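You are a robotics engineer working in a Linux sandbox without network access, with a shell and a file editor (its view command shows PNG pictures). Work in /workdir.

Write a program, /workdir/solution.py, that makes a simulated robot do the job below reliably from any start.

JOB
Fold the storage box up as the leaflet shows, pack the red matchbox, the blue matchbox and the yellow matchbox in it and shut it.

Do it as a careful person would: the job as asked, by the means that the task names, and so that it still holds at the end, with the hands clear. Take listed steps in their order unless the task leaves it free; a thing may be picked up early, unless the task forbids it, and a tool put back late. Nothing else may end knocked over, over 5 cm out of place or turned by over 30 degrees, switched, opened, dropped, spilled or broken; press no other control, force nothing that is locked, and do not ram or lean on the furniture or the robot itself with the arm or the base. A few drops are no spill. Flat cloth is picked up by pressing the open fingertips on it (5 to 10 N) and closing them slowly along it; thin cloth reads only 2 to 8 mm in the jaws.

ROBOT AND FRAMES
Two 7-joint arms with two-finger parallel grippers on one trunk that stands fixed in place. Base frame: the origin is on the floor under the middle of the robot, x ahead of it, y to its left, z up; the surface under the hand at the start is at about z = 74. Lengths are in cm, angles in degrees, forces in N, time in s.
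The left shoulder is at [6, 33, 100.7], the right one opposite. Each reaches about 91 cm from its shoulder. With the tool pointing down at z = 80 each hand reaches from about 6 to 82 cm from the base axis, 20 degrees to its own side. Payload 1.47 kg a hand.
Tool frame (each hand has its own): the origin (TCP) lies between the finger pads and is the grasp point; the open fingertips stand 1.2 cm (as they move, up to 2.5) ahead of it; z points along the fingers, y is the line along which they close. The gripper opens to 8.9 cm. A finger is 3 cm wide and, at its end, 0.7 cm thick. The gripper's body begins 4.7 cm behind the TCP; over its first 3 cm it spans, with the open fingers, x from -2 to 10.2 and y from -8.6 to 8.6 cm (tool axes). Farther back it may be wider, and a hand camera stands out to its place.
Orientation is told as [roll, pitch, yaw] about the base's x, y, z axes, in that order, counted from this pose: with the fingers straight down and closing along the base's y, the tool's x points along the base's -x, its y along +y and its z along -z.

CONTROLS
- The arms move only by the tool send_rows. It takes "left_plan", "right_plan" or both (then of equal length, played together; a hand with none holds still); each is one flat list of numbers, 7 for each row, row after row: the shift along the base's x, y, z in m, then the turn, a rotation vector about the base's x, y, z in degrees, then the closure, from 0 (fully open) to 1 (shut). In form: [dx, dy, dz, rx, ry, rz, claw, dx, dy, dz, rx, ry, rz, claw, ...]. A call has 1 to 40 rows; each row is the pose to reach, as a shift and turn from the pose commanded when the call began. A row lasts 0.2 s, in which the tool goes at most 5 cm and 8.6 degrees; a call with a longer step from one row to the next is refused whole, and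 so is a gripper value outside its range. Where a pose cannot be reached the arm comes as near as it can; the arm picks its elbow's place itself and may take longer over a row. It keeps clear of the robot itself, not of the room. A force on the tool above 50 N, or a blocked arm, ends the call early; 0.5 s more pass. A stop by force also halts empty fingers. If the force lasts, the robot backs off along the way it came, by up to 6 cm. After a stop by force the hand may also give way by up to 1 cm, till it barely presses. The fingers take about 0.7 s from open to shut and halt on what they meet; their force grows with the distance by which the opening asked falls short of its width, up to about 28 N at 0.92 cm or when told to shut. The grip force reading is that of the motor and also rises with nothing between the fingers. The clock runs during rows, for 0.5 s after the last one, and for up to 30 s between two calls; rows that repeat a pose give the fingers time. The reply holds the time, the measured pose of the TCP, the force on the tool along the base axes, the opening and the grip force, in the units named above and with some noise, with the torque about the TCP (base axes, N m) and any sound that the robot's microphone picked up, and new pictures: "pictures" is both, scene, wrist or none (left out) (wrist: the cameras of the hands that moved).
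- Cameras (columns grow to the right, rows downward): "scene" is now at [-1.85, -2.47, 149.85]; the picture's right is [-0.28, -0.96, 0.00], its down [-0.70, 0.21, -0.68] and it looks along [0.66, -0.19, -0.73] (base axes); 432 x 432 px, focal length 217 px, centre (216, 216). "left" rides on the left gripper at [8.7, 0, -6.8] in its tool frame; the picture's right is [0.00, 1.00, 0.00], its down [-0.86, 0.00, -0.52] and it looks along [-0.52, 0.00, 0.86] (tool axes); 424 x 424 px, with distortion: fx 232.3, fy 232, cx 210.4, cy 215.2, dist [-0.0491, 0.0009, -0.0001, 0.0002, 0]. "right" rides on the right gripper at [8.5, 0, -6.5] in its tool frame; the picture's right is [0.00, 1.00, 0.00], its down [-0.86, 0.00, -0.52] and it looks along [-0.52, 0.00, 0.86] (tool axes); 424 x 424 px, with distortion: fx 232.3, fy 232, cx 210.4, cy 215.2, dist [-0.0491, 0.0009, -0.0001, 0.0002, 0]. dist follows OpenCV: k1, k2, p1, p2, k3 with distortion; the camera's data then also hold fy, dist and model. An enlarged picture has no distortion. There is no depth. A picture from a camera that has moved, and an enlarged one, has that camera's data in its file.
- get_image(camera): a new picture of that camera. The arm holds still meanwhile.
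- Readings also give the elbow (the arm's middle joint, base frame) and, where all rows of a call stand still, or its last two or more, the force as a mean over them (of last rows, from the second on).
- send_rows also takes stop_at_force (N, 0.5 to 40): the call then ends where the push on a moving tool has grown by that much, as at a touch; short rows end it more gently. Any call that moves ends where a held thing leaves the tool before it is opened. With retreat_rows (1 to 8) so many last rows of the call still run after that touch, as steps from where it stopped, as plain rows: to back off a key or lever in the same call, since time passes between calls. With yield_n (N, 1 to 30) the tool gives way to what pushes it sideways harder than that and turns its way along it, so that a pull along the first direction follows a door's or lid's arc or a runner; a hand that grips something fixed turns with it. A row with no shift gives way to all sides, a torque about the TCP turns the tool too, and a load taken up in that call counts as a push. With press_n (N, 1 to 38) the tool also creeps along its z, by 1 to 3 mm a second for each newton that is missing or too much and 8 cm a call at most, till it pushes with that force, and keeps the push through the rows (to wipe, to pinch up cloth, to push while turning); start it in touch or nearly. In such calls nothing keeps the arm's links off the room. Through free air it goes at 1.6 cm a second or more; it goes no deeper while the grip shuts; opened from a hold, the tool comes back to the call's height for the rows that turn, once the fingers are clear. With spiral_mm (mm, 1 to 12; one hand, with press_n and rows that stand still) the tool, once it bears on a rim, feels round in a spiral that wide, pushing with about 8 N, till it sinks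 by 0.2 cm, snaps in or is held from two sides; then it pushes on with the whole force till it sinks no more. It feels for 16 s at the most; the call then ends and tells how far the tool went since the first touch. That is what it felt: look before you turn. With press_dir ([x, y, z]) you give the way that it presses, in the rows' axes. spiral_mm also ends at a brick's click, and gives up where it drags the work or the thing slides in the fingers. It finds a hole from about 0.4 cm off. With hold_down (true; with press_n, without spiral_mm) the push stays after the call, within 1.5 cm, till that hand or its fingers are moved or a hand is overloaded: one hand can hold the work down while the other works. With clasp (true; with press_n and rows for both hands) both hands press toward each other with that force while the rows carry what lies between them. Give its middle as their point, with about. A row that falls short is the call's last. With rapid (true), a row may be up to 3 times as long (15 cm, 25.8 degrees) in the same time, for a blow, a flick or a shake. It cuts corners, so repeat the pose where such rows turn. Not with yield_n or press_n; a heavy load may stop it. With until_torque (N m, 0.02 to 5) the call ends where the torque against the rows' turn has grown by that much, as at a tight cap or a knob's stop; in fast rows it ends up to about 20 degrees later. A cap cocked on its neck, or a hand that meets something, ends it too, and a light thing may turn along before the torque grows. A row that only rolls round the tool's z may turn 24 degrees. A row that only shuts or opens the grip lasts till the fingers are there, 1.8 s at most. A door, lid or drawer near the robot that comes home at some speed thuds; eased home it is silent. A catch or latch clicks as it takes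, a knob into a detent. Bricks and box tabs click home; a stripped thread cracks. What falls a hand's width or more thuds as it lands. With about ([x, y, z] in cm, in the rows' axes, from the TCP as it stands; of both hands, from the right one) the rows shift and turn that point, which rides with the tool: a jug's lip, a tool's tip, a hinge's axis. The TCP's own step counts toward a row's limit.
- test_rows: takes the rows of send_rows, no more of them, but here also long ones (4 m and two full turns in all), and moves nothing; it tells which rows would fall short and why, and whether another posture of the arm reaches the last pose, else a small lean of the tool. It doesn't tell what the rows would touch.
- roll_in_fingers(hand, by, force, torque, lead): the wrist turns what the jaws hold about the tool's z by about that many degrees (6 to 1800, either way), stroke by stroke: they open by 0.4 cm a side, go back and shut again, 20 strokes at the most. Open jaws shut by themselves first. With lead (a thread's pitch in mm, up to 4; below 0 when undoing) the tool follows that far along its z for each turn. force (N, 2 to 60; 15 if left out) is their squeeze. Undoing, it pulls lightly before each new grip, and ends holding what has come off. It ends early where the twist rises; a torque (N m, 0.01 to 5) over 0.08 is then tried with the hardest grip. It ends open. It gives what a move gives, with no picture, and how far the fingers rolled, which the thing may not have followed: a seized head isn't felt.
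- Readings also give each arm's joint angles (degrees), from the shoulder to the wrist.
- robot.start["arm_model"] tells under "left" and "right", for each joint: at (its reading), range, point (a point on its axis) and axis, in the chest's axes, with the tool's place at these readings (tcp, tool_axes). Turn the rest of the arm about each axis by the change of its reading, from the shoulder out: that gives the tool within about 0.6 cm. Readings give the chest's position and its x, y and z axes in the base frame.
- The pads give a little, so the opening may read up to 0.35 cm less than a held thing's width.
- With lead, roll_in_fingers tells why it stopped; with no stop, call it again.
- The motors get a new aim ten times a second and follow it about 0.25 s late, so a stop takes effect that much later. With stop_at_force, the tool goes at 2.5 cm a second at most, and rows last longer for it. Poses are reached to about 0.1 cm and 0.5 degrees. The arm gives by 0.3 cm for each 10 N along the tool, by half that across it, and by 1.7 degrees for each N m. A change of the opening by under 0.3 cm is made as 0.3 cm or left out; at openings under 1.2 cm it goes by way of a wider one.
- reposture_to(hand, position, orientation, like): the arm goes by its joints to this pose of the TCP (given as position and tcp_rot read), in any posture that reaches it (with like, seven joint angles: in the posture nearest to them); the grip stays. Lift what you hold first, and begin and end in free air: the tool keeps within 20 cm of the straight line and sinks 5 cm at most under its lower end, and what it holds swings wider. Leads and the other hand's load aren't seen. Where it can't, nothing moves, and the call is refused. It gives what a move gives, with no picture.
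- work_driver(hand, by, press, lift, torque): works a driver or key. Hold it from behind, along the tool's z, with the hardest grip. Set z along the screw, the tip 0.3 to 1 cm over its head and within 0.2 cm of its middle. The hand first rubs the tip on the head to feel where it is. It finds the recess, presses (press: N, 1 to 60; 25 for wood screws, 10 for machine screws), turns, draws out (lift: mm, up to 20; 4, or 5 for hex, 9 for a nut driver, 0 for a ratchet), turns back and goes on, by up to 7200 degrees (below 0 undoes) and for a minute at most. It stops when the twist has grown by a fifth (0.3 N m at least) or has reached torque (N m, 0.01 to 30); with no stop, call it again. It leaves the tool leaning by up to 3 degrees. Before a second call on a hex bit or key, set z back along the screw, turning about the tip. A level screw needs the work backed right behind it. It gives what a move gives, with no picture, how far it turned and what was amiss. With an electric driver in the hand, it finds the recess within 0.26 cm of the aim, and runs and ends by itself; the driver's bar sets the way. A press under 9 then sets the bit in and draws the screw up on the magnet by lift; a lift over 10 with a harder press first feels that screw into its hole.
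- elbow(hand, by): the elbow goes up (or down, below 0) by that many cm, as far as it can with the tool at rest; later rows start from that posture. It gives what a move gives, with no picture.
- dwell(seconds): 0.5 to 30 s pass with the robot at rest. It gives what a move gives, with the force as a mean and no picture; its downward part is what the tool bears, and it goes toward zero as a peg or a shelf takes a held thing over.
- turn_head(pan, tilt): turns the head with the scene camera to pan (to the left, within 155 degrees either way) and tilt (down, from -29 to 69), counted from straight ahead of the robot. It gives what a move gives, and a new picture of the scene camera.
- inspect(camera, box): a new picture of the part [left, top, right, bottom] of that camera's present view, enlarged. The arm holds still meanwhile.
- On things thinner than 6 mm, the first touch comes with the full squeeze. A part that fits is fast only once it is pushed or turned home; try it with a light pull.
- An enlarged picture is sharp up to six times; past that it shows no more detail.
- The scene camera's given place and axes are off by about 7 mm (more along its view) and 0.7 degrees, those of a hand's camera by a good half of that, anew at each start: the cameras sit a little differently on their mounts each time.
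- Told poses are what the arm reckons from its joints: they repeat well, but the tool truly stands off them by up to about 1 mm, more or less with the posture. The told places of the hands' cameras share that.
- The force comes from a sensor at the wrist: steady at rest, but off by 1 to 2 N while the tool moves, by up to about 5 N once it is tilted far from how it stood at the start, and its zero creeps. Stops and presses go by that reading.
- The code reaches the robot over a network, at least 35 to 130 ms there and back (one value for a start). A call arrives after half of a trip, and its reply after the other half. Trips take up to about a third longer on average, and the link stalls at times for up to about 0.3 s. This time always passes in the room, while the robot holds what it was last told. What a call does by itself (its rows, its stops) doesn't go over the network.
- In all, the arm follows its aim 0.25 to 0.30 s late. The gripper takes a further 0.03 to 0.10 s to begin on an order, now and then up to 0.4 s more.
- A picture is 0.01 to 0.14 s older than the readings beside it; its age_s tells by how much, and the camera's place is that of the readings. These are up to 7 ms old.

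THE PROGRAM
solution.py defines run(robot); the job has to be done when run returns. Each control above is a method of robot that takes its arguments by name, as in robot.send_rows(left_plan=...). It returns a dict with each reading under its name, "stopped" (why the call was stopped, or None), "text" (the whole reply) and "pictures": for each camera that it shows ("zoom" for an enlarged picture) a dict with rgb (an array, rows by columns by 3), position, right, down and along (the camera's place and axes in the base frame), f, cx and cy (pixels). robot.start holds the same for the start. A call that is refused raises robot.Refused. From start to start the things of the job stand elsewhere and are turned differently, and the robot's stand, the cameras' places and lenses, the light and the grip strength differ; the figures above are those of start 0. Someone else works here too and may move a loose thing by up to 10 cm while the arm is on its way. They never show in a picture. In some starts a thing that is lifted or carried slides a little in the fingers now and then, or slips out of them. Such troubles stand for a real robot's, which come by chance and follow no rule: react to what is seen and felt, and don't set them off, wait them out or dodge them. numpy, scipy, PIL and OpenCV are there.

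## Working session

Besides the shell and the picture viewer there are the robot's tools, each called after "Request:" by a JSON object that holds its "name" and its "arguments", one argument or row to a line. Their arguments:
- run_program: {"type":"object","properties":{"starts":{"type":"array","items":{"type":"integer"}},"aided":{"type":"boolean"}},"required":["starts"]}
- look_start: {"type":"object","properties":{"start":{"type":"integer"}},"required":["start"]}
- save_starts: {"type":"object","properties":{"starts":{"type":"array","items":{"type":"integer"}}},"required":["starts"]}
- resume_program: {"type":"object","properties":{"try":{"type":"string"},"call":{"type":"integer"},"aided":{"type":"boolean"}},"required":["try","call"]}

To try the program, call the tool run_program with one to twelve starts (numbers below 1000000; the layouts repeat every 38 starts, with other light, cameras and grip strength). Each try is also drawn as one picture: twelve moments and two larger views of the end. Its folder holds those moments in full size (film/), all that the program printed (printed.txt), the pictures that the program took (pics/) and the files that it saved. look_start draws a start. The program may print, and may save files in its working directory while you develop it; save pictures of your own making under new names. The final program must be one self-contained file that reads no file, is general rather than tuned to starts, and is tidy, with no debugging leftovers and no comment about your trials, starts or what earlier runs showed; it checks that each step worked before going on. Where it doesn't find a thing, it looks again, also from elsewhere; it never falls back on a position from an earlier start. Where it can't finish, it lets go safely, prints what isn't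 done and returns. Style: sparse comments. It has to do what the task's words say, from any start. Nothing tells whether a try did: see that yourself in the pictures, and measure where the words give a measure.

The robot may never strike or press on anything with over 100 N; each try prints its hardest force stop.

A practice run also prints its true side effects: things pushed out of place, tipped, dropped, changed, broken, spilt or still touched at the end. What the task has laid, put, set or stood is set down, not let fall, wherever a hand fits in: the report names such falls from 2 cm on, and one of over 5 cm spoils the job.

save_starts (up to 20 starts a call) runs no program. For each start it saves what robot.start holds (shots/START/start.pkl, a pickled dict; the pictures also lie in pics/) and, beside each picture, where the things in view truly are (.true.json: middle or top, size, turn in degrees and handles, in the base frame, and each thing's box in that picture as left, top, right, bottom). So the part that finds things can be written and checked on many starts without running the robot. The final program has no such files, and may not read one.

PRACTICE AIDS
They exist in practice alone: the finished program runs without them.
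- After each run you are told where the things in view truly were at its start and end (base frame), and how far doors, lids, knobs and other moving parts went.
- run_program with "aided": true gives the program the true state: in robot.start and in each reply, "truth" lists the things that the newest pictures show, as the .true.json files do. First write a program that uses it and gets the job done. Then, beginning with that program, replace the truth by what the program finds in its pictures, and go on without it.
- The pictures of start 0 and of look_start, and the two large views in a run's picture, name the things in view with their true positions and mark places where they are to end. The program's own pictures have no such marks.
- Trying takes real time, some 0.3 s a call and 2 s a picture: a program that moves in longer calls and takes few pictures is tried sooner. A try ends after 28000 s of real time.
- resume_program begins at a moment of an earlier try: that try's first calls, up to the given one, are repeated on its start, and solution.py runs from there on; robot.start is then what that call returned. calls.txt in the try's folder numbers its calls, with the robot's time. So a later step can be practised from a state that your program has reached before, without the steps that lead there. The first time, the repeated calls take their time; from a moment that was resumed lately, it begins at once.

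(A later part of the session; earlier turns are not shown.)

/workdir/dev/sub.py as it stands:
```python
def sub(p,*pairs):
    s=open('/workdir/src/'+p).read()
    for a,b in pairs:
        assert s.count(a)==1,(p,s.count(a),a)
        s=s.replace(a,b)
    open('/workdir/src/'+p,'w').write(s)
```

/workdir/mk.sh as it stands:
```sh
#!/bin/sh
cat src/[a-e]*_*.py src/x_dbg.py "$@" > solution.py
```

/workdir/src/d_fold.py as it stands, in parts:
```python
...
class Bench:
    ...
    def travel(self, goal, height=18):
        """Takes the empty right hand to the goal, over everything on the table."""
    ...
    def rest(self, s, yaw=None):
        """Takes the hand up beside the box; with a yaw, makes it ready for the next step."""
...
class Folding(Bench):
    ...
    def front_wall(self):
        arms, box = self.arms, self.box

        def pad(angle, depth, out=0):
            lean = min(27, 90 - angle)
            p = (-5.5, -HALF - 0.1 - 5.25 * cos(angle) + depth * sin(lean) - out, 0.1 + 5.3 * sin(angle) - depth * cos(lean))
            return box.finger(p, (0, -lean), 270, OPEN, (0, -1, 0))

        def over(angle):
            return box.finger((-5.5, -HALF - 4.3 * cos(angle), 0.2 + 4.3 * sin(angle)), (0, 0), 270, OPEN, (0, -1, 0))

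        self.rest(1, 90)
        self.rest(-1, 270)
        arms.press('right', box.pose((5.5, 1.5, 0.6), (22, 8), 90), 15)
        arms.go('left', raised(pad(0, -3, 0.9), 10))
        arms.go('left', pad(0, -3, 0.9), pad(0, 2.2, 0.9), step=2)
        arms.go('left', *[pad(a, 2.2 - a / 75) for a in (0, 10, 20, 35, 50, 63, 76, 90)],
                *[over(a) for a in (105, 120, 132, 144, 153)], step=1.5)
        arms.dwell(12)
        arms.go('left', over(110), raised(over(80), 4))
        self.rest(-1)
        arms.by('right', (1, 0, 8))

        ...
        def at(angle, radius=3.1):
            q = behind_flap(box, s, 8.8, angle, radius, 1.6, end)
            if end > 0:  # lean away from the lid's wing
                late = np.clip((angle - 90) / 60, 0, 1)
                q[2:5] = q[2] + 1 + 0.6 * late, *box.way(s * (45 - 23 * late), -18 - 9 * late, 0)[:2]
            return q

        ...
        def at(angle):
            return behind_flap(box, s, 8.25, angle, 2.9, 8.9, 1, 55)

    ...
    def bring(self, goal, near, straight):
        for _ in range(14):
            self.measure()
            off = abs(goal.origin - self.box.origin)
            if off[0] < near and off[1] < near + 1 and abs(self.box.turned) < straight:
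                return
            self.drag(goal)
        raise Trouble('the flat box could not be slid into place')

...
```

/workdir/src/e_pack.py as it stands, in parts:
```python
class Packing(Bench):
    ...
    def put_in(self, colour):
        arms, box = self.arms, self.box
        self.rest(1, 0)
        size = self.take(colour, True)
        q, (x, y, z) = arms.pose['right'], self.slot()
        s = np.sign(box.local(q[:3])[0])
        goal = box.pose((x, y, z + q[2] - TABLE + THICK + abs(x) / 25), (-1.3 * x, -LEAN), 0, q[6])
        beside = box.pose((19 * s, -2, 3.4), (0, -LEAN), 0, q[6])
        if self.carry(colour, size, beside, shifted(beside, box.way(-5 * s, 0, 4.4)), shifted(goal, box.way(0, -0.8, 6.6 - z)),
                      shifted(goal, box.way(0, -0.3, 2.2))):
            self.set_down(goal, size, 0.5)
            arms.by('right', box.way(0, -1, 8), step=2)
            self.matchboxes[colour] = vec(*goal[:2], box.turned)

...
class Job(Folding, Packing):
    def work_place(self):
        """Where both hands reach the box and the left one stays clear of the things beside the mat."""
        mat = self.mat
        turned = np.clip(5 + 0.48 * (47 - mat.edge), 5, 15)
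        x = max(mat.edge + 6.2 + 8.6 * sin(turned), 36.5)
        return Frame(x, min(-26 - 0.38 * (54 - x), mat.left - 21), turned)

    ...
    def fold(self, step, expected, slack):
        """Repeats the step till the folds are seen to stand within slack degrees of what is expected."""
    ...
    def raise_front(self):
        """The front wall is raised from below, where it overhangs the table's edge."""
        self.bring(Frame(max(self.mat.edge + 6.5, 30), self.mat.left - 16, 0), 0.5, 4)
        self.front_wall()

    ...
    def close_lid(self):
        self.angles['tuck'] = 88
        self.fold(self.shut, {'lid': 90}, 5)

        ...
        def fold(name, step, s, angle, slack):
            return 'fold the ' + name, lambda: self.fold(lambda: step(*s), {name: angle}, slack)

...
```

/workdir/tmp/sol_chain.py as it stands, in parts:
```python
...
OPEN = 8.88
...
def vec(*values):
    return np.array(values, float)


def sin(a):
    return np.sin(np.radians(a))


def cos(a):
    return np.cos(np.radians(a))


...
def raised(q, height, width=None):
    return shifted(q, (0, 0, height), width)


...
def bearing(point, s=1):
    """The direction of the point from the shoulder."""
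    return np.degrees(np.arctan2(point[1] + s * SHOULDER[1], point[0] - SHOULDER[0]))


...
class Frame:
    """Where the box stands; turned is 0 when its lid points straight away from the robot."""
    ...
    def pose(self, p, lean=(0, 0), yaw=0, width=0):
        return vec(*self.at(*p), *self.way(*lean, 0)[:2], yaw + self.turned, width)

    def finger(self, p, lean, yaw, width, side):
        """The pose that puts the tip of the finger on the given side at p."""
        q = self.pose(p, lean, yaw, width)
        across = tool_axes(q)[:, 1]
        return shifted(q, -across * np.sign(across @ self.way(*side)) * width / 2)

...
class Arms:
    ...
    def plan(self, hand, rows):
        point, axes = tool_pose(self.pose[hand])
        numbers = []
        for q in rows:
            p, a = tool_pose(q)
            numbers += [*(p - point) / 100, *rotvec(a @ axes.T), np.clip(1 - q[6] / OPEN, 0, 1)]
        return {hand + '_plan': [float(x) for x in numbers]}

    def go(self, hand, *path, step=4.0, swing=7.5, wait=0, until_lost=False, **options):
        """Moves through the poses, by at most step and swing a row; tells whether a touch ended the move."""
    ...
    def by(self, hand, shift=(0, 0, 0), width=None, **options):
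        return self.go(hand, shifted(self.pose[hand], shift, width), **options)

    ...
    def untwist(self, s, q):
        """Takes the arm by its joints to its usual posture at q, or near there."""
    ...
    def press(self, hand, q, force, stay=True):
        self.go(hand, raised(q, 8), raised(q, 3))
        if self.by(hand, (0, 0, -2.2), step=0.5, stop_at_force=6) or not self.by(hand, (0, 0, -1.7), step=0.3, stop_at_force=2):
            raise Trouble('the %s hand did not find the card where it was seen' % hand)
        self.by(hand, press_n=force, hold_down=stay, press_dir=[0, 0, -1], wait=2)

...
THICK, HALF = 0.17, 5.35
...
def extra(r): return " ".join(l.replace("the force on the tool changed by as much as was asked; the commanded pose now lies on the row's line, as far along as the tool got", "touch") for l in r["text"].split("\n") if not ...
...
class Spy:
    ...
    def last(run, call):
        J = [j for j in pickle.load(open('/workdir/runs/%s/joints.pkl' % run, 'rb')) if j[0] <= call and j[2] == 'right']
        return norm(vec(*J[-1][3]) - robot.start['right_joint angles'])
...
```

```bash
cd /workdir; cat > dev/ed.py <<'E'
import sys; sys.path.insert(0,'dev')
from sub import sub
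sub('d_fold.py',('''        arms, box = self.arms, self.box

        def pad(angle, depth, out=0):
''','''        arms, box = self.arms, self.box
        aside = np.clip((-19 - box.origin[1]) / 12, 0, 0.7)  # keeps the left wrist off the right arm

        def pad(angle, depth, out=0):
'''),('return box.finger(p, (0, -lean), 270, OPEN, (0, -1, 0))','return box.finger(p, (-aside * lean, -lean), 270, OPEN, (0, -1, 0))'))
sub('e_pack.py',("self.fold(self.shut, {'lid': 90}, 5)","self.fold(self.shut, {'lid': 92}, 5)"))
E
python dev/ed.py; cat > src/t4.py <<'E'
def run(robot):
    class Rec:
        start, Refused, log, notes = robot.start, robot.Refused, [], []
        def __getattr__(s, name):
            def call(**kw):
                if name == 'dwell': return job.arms.last
                r = getattr(robot, name)(**kw); s.log.append(r['left_joint angles'])
                if 'out of reach' in r['text']: s.notes.append(extra(r)[60:170])
                return r
            return call
    rec = Rec(); job = Job(rec); arms = job.arms
    arms.press = lambda hand, q, f, stay=True: arms.go(hand, raised(q, 8), q)
    arms.untwist(-1, vec(32, 20, 106, 0, 0, 0, 0))
    frames = [(30, -25.7, 0), (29.5, -27.2, 4), (29.5, -27.2, -4), (30, -24.2, 0), (33.5, -25.7, 1), (33.5, -27.2, -3), (30, -22.2, 0), (29.5, -20.7, 3), (29.5, -14.5, -3), (29.5, -14.5, 3)]
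    for x, y, t in frames:
        job.box = Frame(x, y, t); bad = ''
        job.travel(job.box.pose((-2, 1, 25), (0, -4), 30, OPEN)); rec.log.clear(); rec.notes.clear()
        try: job.front_wall()
        except Trouble as e:
            bad = ' BAD'; arms.by('right', (0, 0, 12)); job.rest(1); job.rest(-1)
        a = np.array(rec.log); print(x, y, t, a.min(0).round(), a.max(0).round(), bad, rec.notes[:2])
E
./mk.sh src/t4.py; cat tmp/c1.txt; grep -h "mat err" runs/068_start4/trace.txt | cut -c1-100
```

```text
@ mat err [ 0.  -0.6  0.2  0.8] mount [ 0.11  0.18  0.21 -0.32 -0.09  0.03] gains [1.   1.01 1.  ] b
```

Request:
{"name": "run_program", "arguments": {
  "starts": [4],
  "aided": true
}}

```text
start 4: the program ran to its end; ended at 354 s after 170 calls; force stops 0; side effects: none; picture: runs/071_start4/film.png
truly, at the start (base frame, cm): storage box middle [63.0, -24.2, 74.1], turned -58.0 degrees; red matchbox middle [78.1, -0.3, 74.8], turned 7.0 degrees; storage box inside top [63.3, -24.0, 74.2], turned -58.0 degrees; blue matchbox middle [66.3, -48.7, 74.8], turned 126.0 degrees; yellow matchbox middle [83.6, -7.4, 75.0], turned -58.0 degrees; storage box right front ear middle [61.9, -37.4, 74.1], turned to -0.0 degrees (shut 90.0, open 0.0); storage box front wall middle [56.2, -28.5, 74.1], turned to 0.0 degrees (shut 90.0, open 0.0); short paste brush middle [69.4, 1.5, 83.6], turned -90.0 degrees; yellow little drawer middle [61.0, 10.5, 79.2], turned 0.0 degrees; storage box right outer wall middle [68.9, -33.8, 74.1], turned to -0.0 degrees (shut 90.0, open 0.0); storage box left front ear middle [50.6, -19.3, 74.1], turned to -0.0 degrees (shut 90.0, open 0.0); storage box right wall top middle [70.5, -36.3, 74.1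], turned to -0.0 degrees (shut 90.0, open 0.0); storage box left inner wall middle [53.9, -9.7, 74.1], turned to 0.0 degrees (shut 90.0, open 0.0); storage box right inner wall middle [72.0, -38.7, 74.1], turned to 0.0 degrees (shut 90.0, open 0.0); storage box left wall top middle [55.4, -12.1, 74.1], turned to 0.0 degrees (shut 90.0, open 0.0); glue pot middle [68.5, 1.5, 77.3], turned -90.0 degrees
truly, at the end (base frame, cm): storage box middle [63.0, -24.2, 74.1], turned -58.0 degrees; red matchbox middle [78.1, -0.3, 74.8], turned 7.0 degrees; storage box inside top [63.3, -24.0, 74.2], turned -58.0 degrees; blue matchbox middle [66.3, -48.7, 74.8], turned 126.0 degrees; yellow matchbox middle [83.6, -7.4, 75.0], turned -58.0 degrees; storage box left front ear middle [50.6, -19.3, 74.1], turned to -0.0 degrees (shut 90.0, open 0.0); storage box front wall middle [56.2, -28.5, 74.1], turned to 0.0 degrees (shut 90.0, open 0.0); yellow little drawer middle [61.0, 10.5, 79.2], turned 0.0 degrees; storage box left inner wall middle [53.9, -9.7, 74.1], turned to 0.0 degrees (shut 90.0, open 0.0); storage box right front ear middle [61.9, -37.4, 74.1], turned to -0.0 degrees (shut 90.0, open 0.0); storage box left wall top middle [55.4, -12.1, 74.1], turned to 0.0 degrees (shut 90.0, open 0.0); storage box left outer wall middle [57.0, -14.6, 74.1], turned to 0.0 degrees (shut 90.0, open 0.0)
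truly, parts that move: storage box right front ear turns from 90 (shut) to 0 (open) degrees: -0 at the start, -0 to -0 on the way, -0 at the end; storage box front wall turns from 90 (shut) to 0 (open) degrees: 0 at the start, 0 to 0 on the way, 0 at the end; storage box right outer wall turns from 90 (shut) to 0 (open) degrees: -0 at the start, -0 to -0 on the way, -0 at the end; storage box left front ear turns from 90 (shut) to 0 (open) degrees: -0 at the start, -0 to -0 on the way, -0 at the end; storage box right wall top turns from 90 (shut) to 0 (open) degrees: -0 at the start, -0 to -0 on the way, -0 at the end; storage box left inner wall turns from 90 (shut) to 0 (open) degrees: 0 at the start, 0 to 0 on the way, 0 at the end; storage box right inner wall turns from 90 (shut) to 0 (open) degrees: 0 at the start, 0 to 0 on the way, 0 at the end; storage box left wall top turns from 90 (shut) to 0 (open) degrees: 0 at the start, 0 to 0 on the way, 0 at the end
30 -25.7 0 [ -87.  -45.  -15.   95.  -16.    5. -143.] [ 64.  36. 144. 150.  33.  88. 175.]  []
29.5 -27.2 4 [-28. -29.  19. 128.   3.  24.  -8.] [ 40. -21. 106. 149.  38.  57. 176.]  BAD ['w 5 (row 5: the arm would meet the other arm; short by 2.1 cm and 3.0 degrees)', 'w 1 (row 1: the arm would meet the other arm; short by 2.1 cm and 3.0 degrees)']
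29.5 -27.2 -4 [-91. -46.  19.  91.  -7.  -2.  -9.] [ 35.  30. 148. 147.  38.  60. 169.]  []
30 -24.2 0 [-86. -43.  10.  99. -19.  10. -11.] [ 44.  39. 144. 152.  33.  61. 174.]  []
33.5 -25.7 1 [-90. -48.  11.  90. -12.   6. -12.] [ 44.  32. 143. 151.  34.  61. 171.]  []
33.5 -27.2 -3 [-92. -51.  14.  84.  -8.  -1. -13.] [ 37.  27. 143. 145.  42.  60. 150.]  []
30 -22.2 0 [-83. -42.   1. 104. -24.  15. -12.] [ 54.  44. 145. 154.  34.  62. 174.]  []
29.5 -20.7 3 [-42. -39.   1. 124.   1.  27.  -4.] [ 54. -27. 123. 158.  41.  60. 175.]  BAD ["w 5 (row 5: the arm would meet the robot's body; short by 2.0 cm and 0.0 degrees)", "w 1 (row 1: the arm would meet the robot's body; short by 3.5 cm and 0.0 degrees)"]
29.5 -14.5 -3 [-91. -45.   0. 120. -32.  16. -16.] [ 41.  58. 145. 161.  41.  71. 160.]  []
29.5 -14.5 3 [-34. -49.   2. 134.  -3.  26. -16.] [ 45. -24. 117. 165.  38.  68. 175.]  BAD ["w 7 (row 7: the arm would meet the robot's body; short by 0.8 cm and 0.0 degrees)", "w 1 (row 1: the arm would meet the robot's body; short by 2.5 cm and 0.0 degrees)"]
```

```bash
cd /workdir; cat > dev/ed.py <<'E'
import sys; sys.path.insert(0,'dev')
from sub import sub
sub('d_fold.py',('''        aside = np.clip((-19 - box.origin[1]) / 12, 0, 0.7)  # keeps the left wrist off the right arm

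        def pad(angle, depth, out=0):
            lean = min(27, 90 - angle)
''','''        # the left wrist has to stay off the trunk, off the right arm and short of its roll limit
        most, yaw = np.interp(box.origin[0], (35, 42), (20, 27)), 270 - max(box.turned + 5, 0)
        aside = np.clip(2 * (-19.5 - box.origin[1]) + box.turned, 0, 16) / most

        def pad(angle, depth, out=0):
            lean = min(most, 90 - angle)
'''),('(-aside * lean, -lean), 270, OPEN','(-aside * lean, -lean), yaw, OPEN'),
("0.2 + 4.3 * sin(angle)), (0, 0), 270, OPEN","0.2 + 4.3 * sin(angle)), (0, 0), yaw, OPEN"),
('''        self.rest(1, 90)
        self.rest(-1, 270)
''','''        self.rest(1, 90)
        self.rest(-1, yaw)
'''))
sub('e_pack.py',("Frame(max(self.mat.edge + 6.5, 30), self.mat.left - 16, 0)","Frame(self.mat.edge + np.interp(self.mat.edge, (28, 34), (8, 6.5)), self.mat.left - 16, 0)"))
E
python dev/ed.py; sed -i 's/    frames = .*/    frames = [(29.5, -27.2, 4), (29.5, -27.2, -4), (29.5, -24.2, 4), (34.5, -27.2, 4), (34.5, -24.2, 0), (29.5, -22.2, 4), (29.5, -20.7, 3), (29.5, -19.2, 4), (29.5, -14.2, -4), (29.5, -14.2, 4), (34.5, -14.2, 4), (39, -27.2, 4), (39, -14.2, 4), (43, -27.2, 4)]/' src/t4.py; ./mk.sh src/t4.py; cat tmp/c1.txt
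```

```text
068_start0 24 shut:536 e0.2 0 TF 88/61 q0.80/0.00
070_start23 21 wingR:494 e0.5 1  q0.79/0.00
060_start13 26 back:202 e0.5 0  q0.73/0.00
060_start16 15 inL:352 NONE
060_start19 18 inR:451 NONE
060_start6 23 shut:540 e0.3 1 L 96/92 q0.82/0.01
total 581 bad 4
```

Request:
{"name": "run_program", "arguments": {
  "starts": [4],
  "aided": true
}}

```text
start 4: the program ran to its end; ended at 416 s after 210 calls; force stops 0; side effects: none; picture: runs/072_start4/film.png
truly, at the start (base frame, cm): storage box middle [63.0, -24.2, 74.1], turned -58.0 degrees; red matchbox middle [78.1, -0.3, 74.8], turned 7.0 degrees; storage box inside top [63.3, -24.0, 74.2], turned -58.0 degrees; blue matchbox middle [66.3, -48.7, 74.8], turned 126.0 degrees; yellow matchbox middle [83.6, -7.4, 75.0], turned -58.0 degrees; storage box right front ear middle [61.9, -37.4, 74.1], turned to -0.0 degrees (shut 90.0, open 0.0); storage box front wall middle [56.2, -28.5, 74.1], turned to 0.0 degrees (shut 90.0, open 0.0); short paste brush middle [69.4, 1.5, 83.6], turned -90.0 degrees; yellow little drawer middle [61.0, 10.5, 79.2], turned 0.0 degrees; storage box right outer wall middle [68.9, -33.8, 74.1], turned to -0.0 degrees (shut 90.0, open 0.0); storage box left front ear middle [50.6, -19.3, 74.1], turned to -0.0 degrees (shut 90.0, open 0.0); storage box right wall top middle [70.5, -36.3, 74.1], turned to -0.0 degrees (shut 90.0, open 0.0); storage box left inner wall middle [53.9, -9.7, 74.1], turned to 0.0 degrees (shut 90.0, open 0.0); storage box right inner wall middle [72.0, -38.7, 74.1], turned to 0.0 degrees (shut 90.0, open 0.0); storage box left wall top middle [55.4, -12.1, 74.1], turned to 0.0 degrees (shut 90.0, open 0.0); glue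 pot middle [68.5, 1.5, 77.3], turned -90.0 degrees
truly, at the end (base frame, cm): storage box middle [63.0, -24.2, 74.1], turned -58.0 degrees; red matchbox middle [78.1, -0.3, 74.8], turned 7.0 degrees; storage box inside top [63.3, -24.0, 74.2], turned -58.0 degrees; blue matchbox middle [66.3, -48.7, 74.8], turned 126.0 degrees; yellow matchbox middle [83.6, -7.4, 75.0], turned -58.0 degrees; storage box front wall middle [56.2, -28.5, 74.1], turned to 0.0 degrees (shut 90.0, open 0.0); storage box left front ear middle [50.6, -19.3, 74.1], turned to -0.0 degrees (shut 90.0, open 0.0); storage box right front ear middle [61.9, -37.4, 74.1], turned to -0.0 degrees (shut 90.0, open 0.0); storage box left outer wall middle [57.0, -14.6, 74.1], turned to 0.0 degrees (shut 90.0, open 0.0); storage box right outer wall middle [68.9, -33.8, 74.1], turned to -0.0 degrees (shut 90.0, open 0.0); storage box left wall top middle [55.4, -12.1, 74.1], turned to 0.0 degrees (shut 90.0, open 0.0); storage box left inner wall middle [53.9, -9.7, 74.1], turned to 0.0 degrees (shut 90.0, open 0.0); storage box right wall top middle [70.5, -36.3, 74.1], turned to -0.0 degrees (shut 90.0, open 0.0); storage box right inner wall middle [72.0, -38.7, 74.1], turned to 0.0 degrees (shut 90.0, open 0.0); storage box back wall middle [69.8, -20.0, 74.1], turned to -0.0 degrees (shut 90.0, open 0.0); storage box left back ear middle [64.0, -11.0, 74.1], turned to 0.0 degrees (shut 90.0, open 0.0)
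truly, parts that move: storage box right front ear turns from 90 (shut) to 0 (open) degrees: -0 at the start, -0 to -0 on the way, -0 at the end; storage box front wall turns from 90 (shut) to 0 (open) degrees: 0 at the start, 0 to 0 on the way, 0 at the end; storage box right outer wall turns from 90 (shut) to 0 (open) degrees: -0 at the start, -0 to -0 on the way, -0 at the end; storage box left front ear turns from 90 (shut) to 0 (open) degrees: -0 at the start, -0 to -0 on the way, -0 at the end; storage box right wall top turns from 90 (shut) to 0 (open) degrees: -0 at the start, -0 to -0 on the way, -0 at the end; storage box left inner wall turns from 90 (shut) to 0 (open) degrees: 0 at the start, 0 to 0 on the way, 0 at the end; storage box right inner wall turns from 90 (shut) to 0 (open) degrees: 0 at the start, 0 to 0 on the way, 0 at the end; storage box left wall top turns from 90 (shut) to 0 (open) degrees: 0 at the start, 0 to 0 on the way, 0 at the end
29.5 -27.2 4 [ -29.  -38.  -15.  122.   -9.   33. -143.] [ 64. -20. 102. 149.  47.  88. 140.]  BAD ['w 5 (row 5: the arm would meet the other arm; short by 2.3 cm and 2.0 degrees)', 'w 1 (row 1: the arm would meet the other arm; short by 2.3 cm and 3.0 degrees)']
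29.5 -27.2 -4 [-85. -49.  20.  90. -15.  15. -10.] [ 34.  34. 140. 146.  47.  60. 158.]  []
29.5 -24.2 4 [-52. -40.   5. 122.  14.  15. -10.] [ 54. -18. 132. 154.  43.  60. 150.]  BAD ["w 7 (row 7: the arm would meet the robot's body; short by 0.8 cm and 0.0 degrees)", "w 1 (row 1: the arm would meet the robot's body; short by 2.5 cm and 0.0 degrees)"]
34.5 -27.2 4 [ 15. -32. -32.  84. -19.   9. 115.] [104.  47.  41. 151.  43.  57. 175.]  []
34.5 -24.2 0 [ 76. -21. -32.  92. -22.  13. 133.] [101.  42. -18. 147.  19.  53. 175.]  []
29.5 -22.2 4 [-50. -39. -28. 122.   0.  20. 113.] [ 80. -20. 130. 157.  42.  45. 149.]  BAD ["w 7 (row 7: the arm would meet the robot's body; short by 0.5 cm and 0.0 degrees)", "w 1 (row 1: the arm would meet the robot's body; short by 2.2 cm and 0.0 degrees)"]
29.5 -20.7 3 [-48. -40.  32. 123.  13.  25. 111.] [ 24. -29. 127. 156.  42.  47. 156.]  BAD ["w 7 (row 7: the arm would meet the robot's body; short by 0.5 cm and 0.0 degrees)", "w 1 (row 1: the arm would meet the robot's body; short by 2.3 cm and 0.0 degrees)"]
29.5 -19.2 4 [-46. -41.  28. 124.  14.  27. 110.] [ 27. -30. 125. 159.  43.  49. 153.]  BAD ["w 7 (row 7: the arm would meet the robot's body; short by 0.6 cm and 0.0 degrees)", "w 1 (row 1: the arm would meet the robot's body; short by 2.4 cm and 0.0 degrees)"]
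29.5 -14.2 -4 [-92. -44.   0. 120. -31.  17. -17.] [ 40.  58. 145. 161.  41.  70. 155.]  []
29.5 -14.2 4 [-43. -51.   1. 131. -18.  27. -17.] [ 46.  -7. 123. 166.  36.  68. 175.]  BAD ["w 7 (row 7: the arm would meet the robot's body; short by 0.6 cm and 0.0 degrees)", "w 1 (row 1: the arm would meet the robot's body; short by 2.4 cm and 0.0 degrees)"]
34.5 -14.2 4 [-100.  -49.    1.  115.  -22.   21.  -17.] [ 40.  51. 149. 165.  36.  66. 163.]  []
39 -27.2 4 [ 33. -37. -34.  75. -22.   7. -17.] [102.  52.  18. 160.  24.  60. 175.]  []
39 -14.2 4 [ 65. -34. -40. 108. -30.  19. 121.] [106.  34. -25. 155.  21.  47. 175.]  []
43 -27.2 4 [ 66. -34. -41.  66. -14.   7. 120.] [106.  57. -19. 154.  18.  63. 167.]  []
```

```bash
cd /workdir; cat > src/t4.py <<'E'
def front(self, most, less, how):
    arms, box = self.arms, self.box
    yaw = 270 - max(box.turned + less, 0)
    aside = np.clip(2 * (-19.5 - box.origin[1]) + box.turned, 0, 16) / most
    def pad(angle, depth, out=0):
        lean = min(most, 90 - angle)
        p = (-5.5, -HALF - 0.1 - 5.25 * cos(angle) + depth * sin(lean) - out, 0.1 + 5.3 * sin(angle) - depth * cos(lean))
        return box.finger(p, (-aside * lean, -lean), yaw, OPEN, (0, -1, 0))
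    def over(angle):
        return box.finger((-5.5, -HALF - 4.3 * cos(angle), 0.2 + 4.3 * sin(angle)), (0, 0), yaw, OPEN, (0, -1, 0))
    self.rest(1, 90)
    self.rest(-1, yaw)
    arms.press('right', box.pose((5.5, 1.5, 0.6), (22, 8), 90), 15)
    if how == 'upright':
        arms.go('left', raised(over(0), 14), raised(over(0), 3))
    else: arms.go('left', raised(pad(0, -3, 0.9), 10))
    if how == 'rep': arms.untwist(-1, arms.pose['left'])
    if how == 'elbow': arms.last = self.robot.elbow(hand='left', by=10)
    self.notes = [arms.last['left_joint angles']]
    arms.go('left', pad(0, -3, 0.9), pad(0, 2.2, 0.9), step=2)
    self.notes += [arms.last['left_joint angles'], arms.last['left_elbow']]
    arms.go('left', *[pad(a, 2.2 - a / 75) for a in (0, 10, 20, 35, 50, 63, 76, 90)],
            *[over(a) for a in (105, 120, 132, 144, 153)], step=1.5)
    arms.go('left', over(110), raised(over(80), 4))
    self.rest(-1)
    arms.by('right', (1, 0, 8))
def run(robot):
    class Rec:
        start, Refused, log, notes = robot.start, robot.Refused, [], []
        def __getattr__(s, name):
            def call(**kw):
                if name == 'dwell': return job.arms.last
                r = getattr(robot, name)(**kw); s.log.append(r['left_joint angles'])
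                if 'out of reach' in r['text']: s.notes.append(extra(r)[62:120])
                return r
            return call
    rec = Rec(); job = Job(rec); arms = job.arms
    arms.press = lambda hand, q, f, stay=True: arms.go(hand, raised(q, 8), q)
    arms.untwist(-1, vec(32, 20, 106, 0, 0, 0, 0))
    for x, y, t in [(29.5, -20.7, 3), (29.5, -26.5, 3), (29.5, -15, 3)]:
        for v in ((20, 5, ''), (20, 15, ''), (20, 5, 'rep'), (20, 5, 'elbow'), (20, 5, 'upright'), (12, 10, '')):
            job.box = Frame(x, y, t); bad = 'ok '; rec.notes.clear(); job.notes = []
            try: front(job, *v)
            except Trouble as e:
                bad = 'BAD'; job.notes += [arms.last['left_joint angles'], arms.last['left_elbow']]; arms.by('right', (0, 0, 12)); job.rest(1); job.rest(-1)
            print(y, v, bad, *[np.int32(n) for n in job.notes], rec.notes[:1])
E
./mk.sh src/t4.py
```

```text
(no output)
```

Request:
{"name": "run_program", "arguments": {
  "starts": [4],
  "aided": true
}}

```text
start 4: the program ran to its end; ended at 430 s after 303 calls; force stops 0; side effects: none; picture: runs/073_start4/film.png
truly, at the start (base frame, cm): storage box middle [63.0, -24.2, 74.1], turned -58.0 degrees; red matchbox middle [78.1, -0.3, 74.8], turned 7.0 degrees; storage box inside top [63.3, -24.0, 74.2], turned -58.0 degrees; blue matchbox middle [66.3, -48.7, 74.8], turned 126.0 degrees; yellow matchbox middle [83.6, -7.4, 75.0], turned -58.0 degrees; storage box right front ear middle [61.9, -37.4, 74.1], turned to -0.0 degrees (shut 90.0, open 0.0); storage box front wall middle [56.2, -28.5, 74.1], turned to 0.0 degrees (shut 90.0, open 0.0); short paste brush middle [69.4, 1.5, 83.6], turned -90.0 degrees; yellow little drawer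 middle [61.0, 10.5, 79.2], turned 0.0 degrees; storage box right outer wall middle [68.9, -33.8, 74.1], turned to -0.0 degrees (shut 90.0, open 0.0); storage box left front ear middle [50.6, -19.3, 74.1], turned to -0.0 degrees (shut 90.0, open 0.0); storage box right wall top middle [70.5, -36.3, 74.1], turned to -0.0 degrees (shut 90.0, open 0.0); storage box left inner wall middle [53.9, -9.7, 74.1], turned to 0.0 degrees (shut 90.0, open 0.0); storage box right inner wall middle [72.0, -38.7, 74.1], turned to 0.0 degrees (shut 90.0, open 0.0); storage box left wall top middle [55.4, -12.1, 74.1], turned to 0.0 degrees (shut 90.0, open 0.0); glue pot middle [68.5, 1.5, 77.3], turned -90.0 degrees
truly, at the end (base frame, cm): storage box middle [63.0, -24.2, 74.1], turned -58.0 degrees; red matchbox middle [78.1, -0.3, 74.8], turned 7.0 degrees; storage box inside top [63.3, -24.0, 74.2], turned -58.0 degrees; blue matchbox middle [66.3, -48.7, 74.8], turned 126.0 degrees; yellow matchbox middle [83.6, -7.4, 75.0], turned -58.0 degrees; storage box left front ear middle [50.6, -19.3, 74.1], turned to -0.0 degrees (shut 90.0, open 0.0); storage box front wall middle [56.2, -28.5, 74.1], turned to 0.0 degrees (shut 90.0, open 0.0); yellow little drawer middle [61.0, 10.5, 79.2], turned 0.0 degrees; storage box left inner wall middle [53.9, -9.7, 74.1], turned to 0.0 degrees (shut 90.0, open 0.0); storage box right front ear middle [61.9, -37.4, 74.1], turned to -0.0 degrees (shut 90.0, open 0.0); storage box left wall top middle [55.4, -12.1, 74.1], turned to 0.0 degrees (shut 90.0, open 0.0); storage box left outer wall middle [57.0, -14.6, 74.1], turned to 0.0 degrees (shut 90.0, open 0.0)
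truly, parts that move: storage box right front ear turns from 90 (shut) to 0 (open) degrees: -0 at the start, -0 to -0 on the way, -0 at the end; storage box front wall turns from 90 (shut) to 0 (open) degrees: 0 at the start, 0 to 0 on the way, 0 at the end; storage box right outer wall turns from 90 (shut) to 0 (open) degrees: -0 at the start, -0 to -0 on the way, -0 at the end; storage box left front ear turns from 90 (shut) to 0 (open) degrees: -0 at the start, -0 to -0 on the way, -0 at the end; storage box right wall top turns from 90 (shut) to 0 (open) degrees: -0 at the start, -0 to -0 on the way, -0 at the end; storage box left inner wall turns from 90 (shut) to 0 (open) degrees: 0 at the start, 0 to 0 on the way, 0 at the end; storage box right inner wall turns from 90 (shut) to 0 (open) degrees: 0 at the start, 0 to 0 on the way, 0 at the end; storage box left wall top turns from 90 (shut) to 0 (open) degrees: 0 at the start, 0 to 0 on the way, 0 at the end
23  24 141] [ -4  14 121] ["7 (row 7: the arm would meet the robot's body; short by 0."]
-20.7 (20, 5, 'rep') BAD [130  12 -52 123 -13  41 174] [126  34 -47 126  12  22 159] [ -2  14 122] ["7 (row 7: the arm would meet the robot's body; short by 0."]
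-20.7 (20, 5, 'elbow') BAD [-45 -13 123 123 -11  41 172] [-51 -36 130 126  19  23 154] [ -3  14 122] ['1']
-20.7 (20, 5, 'upright') BAD [ 37  30  34 115 -24  42 171] [117  30 -39 126  -1  22 169] [  0  15 124] ["5 (row 5: the arm would meet the robot's body; short by 0."]
-20.7 (12, 10, '') BAD [ 38  12  40 120 -26  45 175] [ 76  24  -2 124 -23  25 175] [ 10  16 125] ["7 (row 7: the arm would meet the robot's body; short by 0."]
-26.5 (20, 5, '') BAD [-28 -35 103 122  34  33 141] [-30 -36 105 123  35  31 140] [ -7  19 123] ['5 (row 5: the arm would meet the other arm; short by 1.5 c']
-26.5 (20, 15, '') BAD [-33 -35 108 118  27  32 138] [-60 -37 140 121  12  11 151] [ -1  12 121] ["7 (row 7: the arm would meet the robot's body; short by 0."]
-26.5 (20, 5, 'rep') BAD [125  17 -48 121 -10  28 174] [120  37 -41 123  18  11 156] [ -1  13 121] ["8 (row 8: the arm would meet the robot's body; short by 0."]
-26.5 (20, 5, 'elbow') BAD [122  17 -45 121 -12  28 175] [121  38 -42 122  21  11 154] [ -2  12 121] ['1']
-26.5 (20, 5, 'upright') BAD [105  41 -39 100  33  50 136] [124  40 -44 122  27  12 150] [ -3  13 120] ["6 (row 6: the arm would meet the robot's body; short by 0."]
-26.5 (12, 10, '') BAD [ 61  14  15 118 -24  32 175] [ 86  29 -11 121 -16  12 172] [  8  14 123] ["7 (row 7: the arm would meet the robot's body; short by 0."]
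-15 (20, 5, '') BAD [-22  -7 100 130 -16  46 174] [-44 -33 124 133  16  25 154] [ -4  16 123] ["7 (row 7: the arm would meet the robot's body; short by 0."]
-15 (20, 15, '') BAD [-20 -23  96 128   4  46 149] [-45 -34 124 131  18  27 143] [ -4  16 123] ["7 (row 7: the arm would meet the robot's body; short by 0."]
-15 (20, 5, 'rep') BAD [-16 -47  87 128  36  53 135] [-39 -37 119 133  26  28 147] [ -6  16 122] ["8 (row 8: the arm would meet the robot's body; short by 0."]
-15 (20, 5, 'elbow') BAD [-21  -8  99 130 -15  46 174] [-44 -33 124 133  15  26 155] [ -4  16 123] ['1']
-15 (20, 5, 'upright') BAD [ 25  23  41 127 -25  37 171] [125  26 -47 134  -1  24 168] [  0  17 125] ["5 (row 5: the arm would meet the robot's body; short by 0."]
-15 (12, 10, '') BAD [ 34   4  41 127 -19  48 168] [ 72  19   0 131 -26  28 175] [ 10  18 126] ["7 (row 7: the arm would meet the robot's body; short by 0."]
```

```bash
cd /workdir; cat > src/t4.py <<'E'
def run(robot):
    job = Job(robot); arms = job.arms
    arms.untwist(-1, vec(32, 20, 106, 0, 0, 0, 0))
    job.box = Frame(33, -20, 0); job.rest(1, 90); job.rest(-1, 268)
    def pad(x, y, depth, lean, yaw, width):
        return Frame(x + 10.7, y - 5.5, 0).finger((-5.5, -10.7 + depth * sin(lean), 0.1 - depth * cos(lean)), (0, -lean), yaw, width, (0, -1, 0))
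    for y in (-9, -15, -20):
        arms.go('left', pad(23, y, -8, 20, 268, OPEN), pad(22, y, 0, 20, 268, OPEN))
        for lean, yaw, width in ((20, 270, OPEN), (27, 270, OPEN), (20, 265, OPEN), (27, 265, OPEN), (27, 270, 6.5)):
            out = []
            for depth in (0.5, 2.2):
                xs = np.arange(21, 13, -0.25)
                text = robot.test_rows(**arms.plan('left', [pad(x, y, depth, lean, yaw, width) for x in xs]))['text']
                rows = re.findall(r'row (\d+)', text)
                out.append((depth, xs[int(rows[0]) - 1] if rows else None, re.findall(r'would meet [a-z\' ]*', text)[:1]))
            print(y, lean, yaw, width, out)
E
./mk.sh src/t4.py
```

```text
(no output)
```

Request:
{"name": "run_program", "arguments": {
  "starts": [4]
}}

```text
start 4: the program crashed; ended at 30 s after 36 calls; force stops 0; side effects: none; picture: runs/074_start4/film.png
truly, at the start (base frame, cm): storage box middle [63.0, -24.2, 74.1], turned -58.0 degrees; red matchbox middle [78.1, -0.3, 74.8], turned 7.0 degrees; storage box inside top [63.3, -24.0, 74.2], turned -58.0 degrees; blue matchbox middle [66.3, -48.7, 74.8], turned 126.0 degrees; yellow matchbox middle [83.6, -7.4, 75.0], turned -58.0 degrees; storage box right front ear middle [61.9, -37.4, 74.1], turned to -0.0 degrees (shut 90.0, open 0.0); storage box front wall middle [56.2, -28.5, 74.1], turned to 0.0 degrees (shut 90.0, open 0.0); short paste brush middle [69.4, 1.5, 83.6], turned -90.0 degrees; yellow little drawer middle [61.0, 10.5, 79.2], turned 0.0 degrees; storage box right outer wall middle [68.9, -33.8, 74.1], turned to -0.0 degrees (shut 90.0, open 0.0); storage box left front ear middle [50.6, -19.3, 74.1], turned to -0.0 degrees (shut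 90.0, open 0.0); storage box right wall top middle [70.5, -36.3, 74.1], turned to -0.0 degrees (shut 90.0, open 0.0); storage box left inner wall middle [53.9, -9.7, 74.1], turned to 0.0 degrees (shut 90.0, open 0.0); storage box right inner wall middle [72.0, -38.7, 74.1], turned to 0.0 degrees (shut 90.0, open 0.0); storage box left wall top middle [55.4, -12.1, 74.1], turned to 0.0 degrees (shut 90.0, open 0.0); glue pot middle [68.5, 1.5, 77.3], turned -90.0 degrees
truly, at the end (base frame, cm): storage box middle [63.0, -24.2, 74.1], turned -58.0 degrees; red matchbox middle [78.1, -0.3, 74.8], turned 7.0 degrees; storage box inside top [63.3, -24.0, 74.2], turned -58.0 degrees; blue matchbox middle [66.3, -48.7, 74.8], turned 126.0 degrees; yellow matchbox middle [83.6, -7.4, 75.0], turned -58.0 degrees; storage box left front ear middle [50.6, -19.3, 74.1], turned to -0.0 degrees (shut 90.0, open 0.0); storage box left inner wall middle [53.9, -9.7, 74.1], turned to 0.0 degrees (shut 90.0, open 0.0); storage box left wall top middle [55.4, -12.1, 74.1], turned to 0.0 degrees (shut 90.0, open 0.0); storage box left outer wall middle [57.0, -14.6, 74.1], turned to 0.0 degrees (shut 90.0, open 0.0); storage box front wall middle [56.2, -28.5, 74.1], turned to 0.0 degrees (shut 90.0, open 0.0); storage box right front ear middle [61.9, -37.4, 74.1], turned to -0.0 degrees (shut 90.0, open 0.0); storage box left back ear middle [64.0, -11.0, 74.1], turned to 0.0 degrees (shut 90.0, open 0.0)
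truly, parts that move: storage box right front ear turns from 90 (shut) to 0 (open) degrees: -0 at the start, -0 to -0 on the way, -0 at the end; storage box front wall turns from 90 (shut) to 0 (open) degrees: 0 at the start, 0 to 0 on the way, 0 at the end; storage box right outer wall turns from 90 (shut) to 0 (open) degrees: -0 at the start, -0 to -0 on the way, -0 at the end; storage box left front ear turns from 90 (shut) to 0 (open) degrees: -0 at the start, -0 to -0 on the way, -0 at the end; storage box right wall top turns from 90 (shut) to 0 (open) degrees: -0 at the start, -0 to -0 on the way, -0 at the end; storage box left inner wall turns from 90 (shut) to 0 (open) degrees: 0 at the start, 0 to 0 on the way, 0 at the end; storage box right inner wall turns from 90 (shut) to 0 (open) degrees: 0 at the start, 0 to 0 on the way, 0 at the end; storage box left wall top turns from 90 (shut) to 0 (open) degrees: 0 at the start, 0 to 0 on the way, 0 at the end
-9 20 270 8.88 [(0.5, np.float64(17.5), ["would meet the robot's body"]), (2.2, np.float64(17.5), ["would meet the robot's body"])]
-9 27 270 8.88 [(0.5, np.float64(17.5), ["would meet the robot's body"]), (2.2, np.float64(17.5), ["would meet the robot's body"])]
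-9 20 265 8.88 [(0.5, np.float64(17.5), ["would meet the robot's body"]), (2.2, np.float64(17.5), ["would meet the robot's body"])]
-9 27 265 8.88 [(0.5, np.float64(17.75), ["would meet the robot's body"]), (2.2, np.float64(17.75), ["would meet the robot's body"])]
-9 27 270 6.5 [(0.5, np.float64(19.0), ["would meet the robot's body"]), (2.2, np.float64(19.0), ["would meet the robot's body"])]
-15 20 270 8.88 [(0.5, np.float64(17.5), ["would meet the robot's body"]), (2.2, np.float64(17.5), ["would meet the robot's body"])]
-15 27 270 8.88 [(0.5, np.float64(17.5), ["would meet the robot's body"]), (2.2, np.float64(17.5), ["would meet the robot's body"])]
-15 20 265 8.88 [(0.5, np.float64(17.5), ["would meet the robot's body"]), (2.2, np.float64(17.5), ["would meet the robot's body"])]
-15 27 265 8.88 [(0.5, np.float64(17.75), ["would meet the robot's body"]), (2.2, np.float64(17.75), ["would meet the robot's body"])]
-15 27 270 6.5 [(0.5, np.float64(19.0), ["would meet the robot's body"]), (2.2, np.float64(19.0), ["would meet the robot's body"])]
Traceback (most recent call last):
  File "solution.py", line 1417, in run
    arms.go('left', pad(23, y, -8, 20, 268, OPEN), pad(22, y, 0, 20, 268, OPEN))
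    ~~~~~~~^^^^^^^^^^^^^^^^^^^^^^^^^^^^^^^^^^^^^^^^^^^^^^^^^^^^^^^^^^^^^^^^^^^^^
  File "solution.py", line 215, in go
    raise OutOfReach('the %s hand could not reach its pose' % hand)
<run_path>.OutOfReach: the left hand could not reach its pose
```

```bash
cd /workdir
cat > dev/ed.py <<'E'
import sys; sys.path.insert(0,'dev')
from sub import sub
sub('d_fold.py',("            off = abs(goal.origin - self.box.origin)\n","            off = abs(goal.at(-5.5, -HALF, 0) - self.box.at(-5.5, -HALF, 0))\n"),
("np.clip(2 * (-19.5 - box.origin[1]) + box.turned, 0, 16) / most","np.clip(2.4 * (-19.5 - box.origin[1]) + box.turned, 0, 16) / most"))
sub('e_pack.py',("        self.bring(Frame(self.mat.edge + np.interp(self.mat.edge, (28, 34), (8, 6.5)), self.mat.left - 16, 0), 0.5, 4)",
"        mat = self.mat\n        self.bring(Frame(mat.edge + np.interp(mat.edge, (22, 36), (8.3, 6.5)), max(mat.left - 16, -23.5), 0), 0.5, 4)"))
E
python dev/ed.py; cat > src/t4.py <<'E'
def run(robot):
    class Rec:
        start, Refused, log, notes = robot.start, robot.Refused, [], []
        def __getattr__(s, name):
            def call(**kw):
                if name == 'dwell': return job.arms.last
                r = getattr(robot, name)(**kw); s.log.append(r['left_joint angles']); s.elbow = r['right_elbow']
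                if 'out of reach' in r['text']: s.notes.append(extra(r)[60:170])
                return r
            return call
    rec = Rec(); job = Job(rec); arms = job.arms
    def press(hand, q, f, stay=True): arms.go(hand, raised(q, 8), q); job.elbow = rec.elbow
    arms.press = press
    arms.untwist(-1, vec(32, 20, 106, 0, 0, 0, 0))
    frames = [(30.1, -25, 4), (29.4, -25, -4), (29.8, -25, 0), (30.1, -22, 4), (29.8, -22, 0), (30.1, -19.2, 4), (30.1, -14.2, 4), (34.4, -25, 4), (33.7, -25, -4), (34.4, -22, 4), (34, -20.5, 0), (30.3, -23.5, 2)]
    for k, (x, y, t) in enumerate(frames):
        job.box = Frame(x, y, t); bad = ''
        job.travel(job.box.pose((0, 3.5, 4), (0, 0), 90 + (-30, 0, 30)[k % 3], OPEN), 0)
        yaw = max(bearing(job.box.origin) + 22 - job.box.turned, 0)
        job.travel(job.box.pose((-8.5 * sin(yaw), -7 + 8.5 * cos(yaw), 25.5), (0, -4), yaw, OPEN), 0); rec.log.clear(); rec.notes.clear()
        try: job.front_wall()
        except Trouble as e:
            bad = ' BAD'; arms.by('right', (0, 0, 12)); job.rest(1); job.rest(-1)
        print(x, y, t, job.elbow, bad, rec.notes[:1])
E
./mk.sh src/t4.py
```

```text
(no output)
```

Request:
{"name": "run_program", "arguments": {
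  "starts": [4],
  "aided": true
}}

```text
start 4: the program ran to its end; ended at 440 s after 203 calls; force stops 0; side effects: none; picture: runs/075_start4/film.png
truly, at the start (base frame, cm): storage box middle [63.0, -24.2, 74.1], turned -58.0 degrees; red matchbox middle [78.1, -0.3, 74.8], turned 7.0 degrees; storage box inside top [63.3, -24.0, 74.2], turned -58.0 degrees; blue matchbox middle [66.3, -48.7, 74.8], turned 126.0 degrees; yellow matchbox middle [83.6, -7.4, 75.0], turned -58.0 degrees; storage box right front ear middle [61.9, -37.4, 74.1], turned to -0.0 degrees (shut 90.0, open 0.0); storage box front wall middle [56.2, -28.5, 74.1], turned to 0.0 degrees (shut 90.0, open 0.0); short paste brush middle [69.4, 1.5, 83.6], turned -90.0 degrees; yellow little drawer middle [61.0, 10.5, 79.2], turned 0.0 degrees; storage box right outer wall middle [68.9, -33.8, 74.1], turned to -0.0 degrees (shut 90.0, open 0.0); storage box left front ear middle [50.6, -19.3, 74.1], turned to -0.0 degrees (shut 90.0, open 0.0); storage box right wall top middle [70.5, -36.3, 74.1], turned to -0.0 degrees (shut 90.0, open 0.0); storage box left inner wall middle [53.9, -9.7, 74.1], turned to 0.0 degrees (shut 90.0, open 0.0); storage box right inner wall middle [72.0, -38.7, 74.1], turned to 0.0 degrees (shut 90.0, open 0.0); storage box left wall top middle [55.4, -12.1, 74.1], turned to 0.0 degrees (shut 90.0, open 0.0); glue pot middle [68.5, 1.5, 77.3], turned -90.0 degrees
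truly, at the end (base frame, cm): storage box middle [63.0, -24.2, 74.1], turned -58.0 degrees; red matchbox middle [78.1, -0.3, 74.8], turned 7.0 degrees; storage box inside top [63.3, -24.0, 74.2], turned -58.0 degrees; blue matchbox middle [66.3, -48.7, 74.8], turned 126.0 degrees; yellow matchbox middle [83.6, -7.4, 75.0], turned -58.0 degrees; storage box left front ear middle [50.6, -19.3, 74.1], turned to -0.0 degrees (shut 90.0, open 0.0); storage box front wall middle [56.2, -28.5, 74.1], turned to 0.0 degrees (shut 90.0, open 0.0); storage box left outer wall middle [57.0, -14.6, 74.1], turned to 0.0 degrees (shut 90.0, open 0.0); storage box left wall top middle [55.4, -12.1, 74.1], turned to 0.0 degrees (shut 90.0, open 0.0); storage box left inner wall middle [53.9, -9.7, 74.1], turned to 0.0 degrees (shut 90.0, open 0.0); storage box right front ear middle [61.9, -37.4, 74.1], turned to -0.0 degrees (shut 90.0, open 0.0); storage box right outer wall middle [68.9, -33.8, 74.1], turned to -0.0 degrees (shut 90.0, open 0.0); storage box left back ear middle [64.0, -11.0, 74.1], turned to 0.0 degrees (shut 90.0, open 0.0); storage box right wall top middle [70.5, -36.3, 74.1], turned to -0.0 degrees (shut 90.0, open 0.0); storage box back wall middle [69.8, -20.0, 74.1], turned to -0.0 degrees (shut 90.0, open 0.0); yellow little drawer middle [61.0, 10.5, 79.2], turned 0.0 degrees
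truly, parts that move: storage box right front ear turns from 90 (shut) to 0 (open) degrees: -0 at the start, -0 to -0 on the way, -0 at the end; storage box front wall turns from 90 (shut) to 0 (open) degrees: 0 at the start, 0 to 0 on the way, 0 at the end; storage box right outer wall turns from 90 (shut) to 0 (open) degrees: -0 at the start, -0 to -0 on the way, -0 at the end; storage box left front ear turns from 90 (shut) to 0 (open) degrees: -0 at the start, -0 to -0 on the way, -0 at the end; storage box right wall top turns from 90 (shut) to 0 (open) degrees: -0 at the start, -0 to -0 on the way, -0 at the end; storage box left inner wall turns from 90 (shut) to 0 (open) degrees: 0 at the start, 0 to 0 on the way, 0 at the end; storage box right inner wall turns from 90 (shut) to 0 (open) degrees: 0 at the start, 0 to 0 on the way, 0 at the end; storage box left wall top turns from 90 (shut) to 0 (open) degrees: 0 at the start, 0 to 0 on the way, 0 at the end
30.1 -25 4 [9.61, -33.3, 130.31]  []
29.4 -25 -4 [7.1, -35.1, 130.41]  []
29.8 -25 0 [7.71, -37.88, 130.01]  []
30.1 -22 4 [7.43, -47.31, 126.69]  []
29.8 -22 0 [5.7, -49.49, 125.39]  []
30.1 -19.2 4 [8.61, -49.99, 125.0]  []
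30.1 -14.2 4 [12.0, -49.09, 124.99]  []
34.4 -25 4 [9.21, -50.7, 124.4]  []
33.7 -25 -4 [7.28, -48.91, 125.78]  []
34.4 -22 4 [10.59, -49.7, 124.91]  []
34 -20.5 0 [10.39, -50.3, 124.5]  []
30.3 -23.5 2 [5.8, -51.49, 124.01]  []
```

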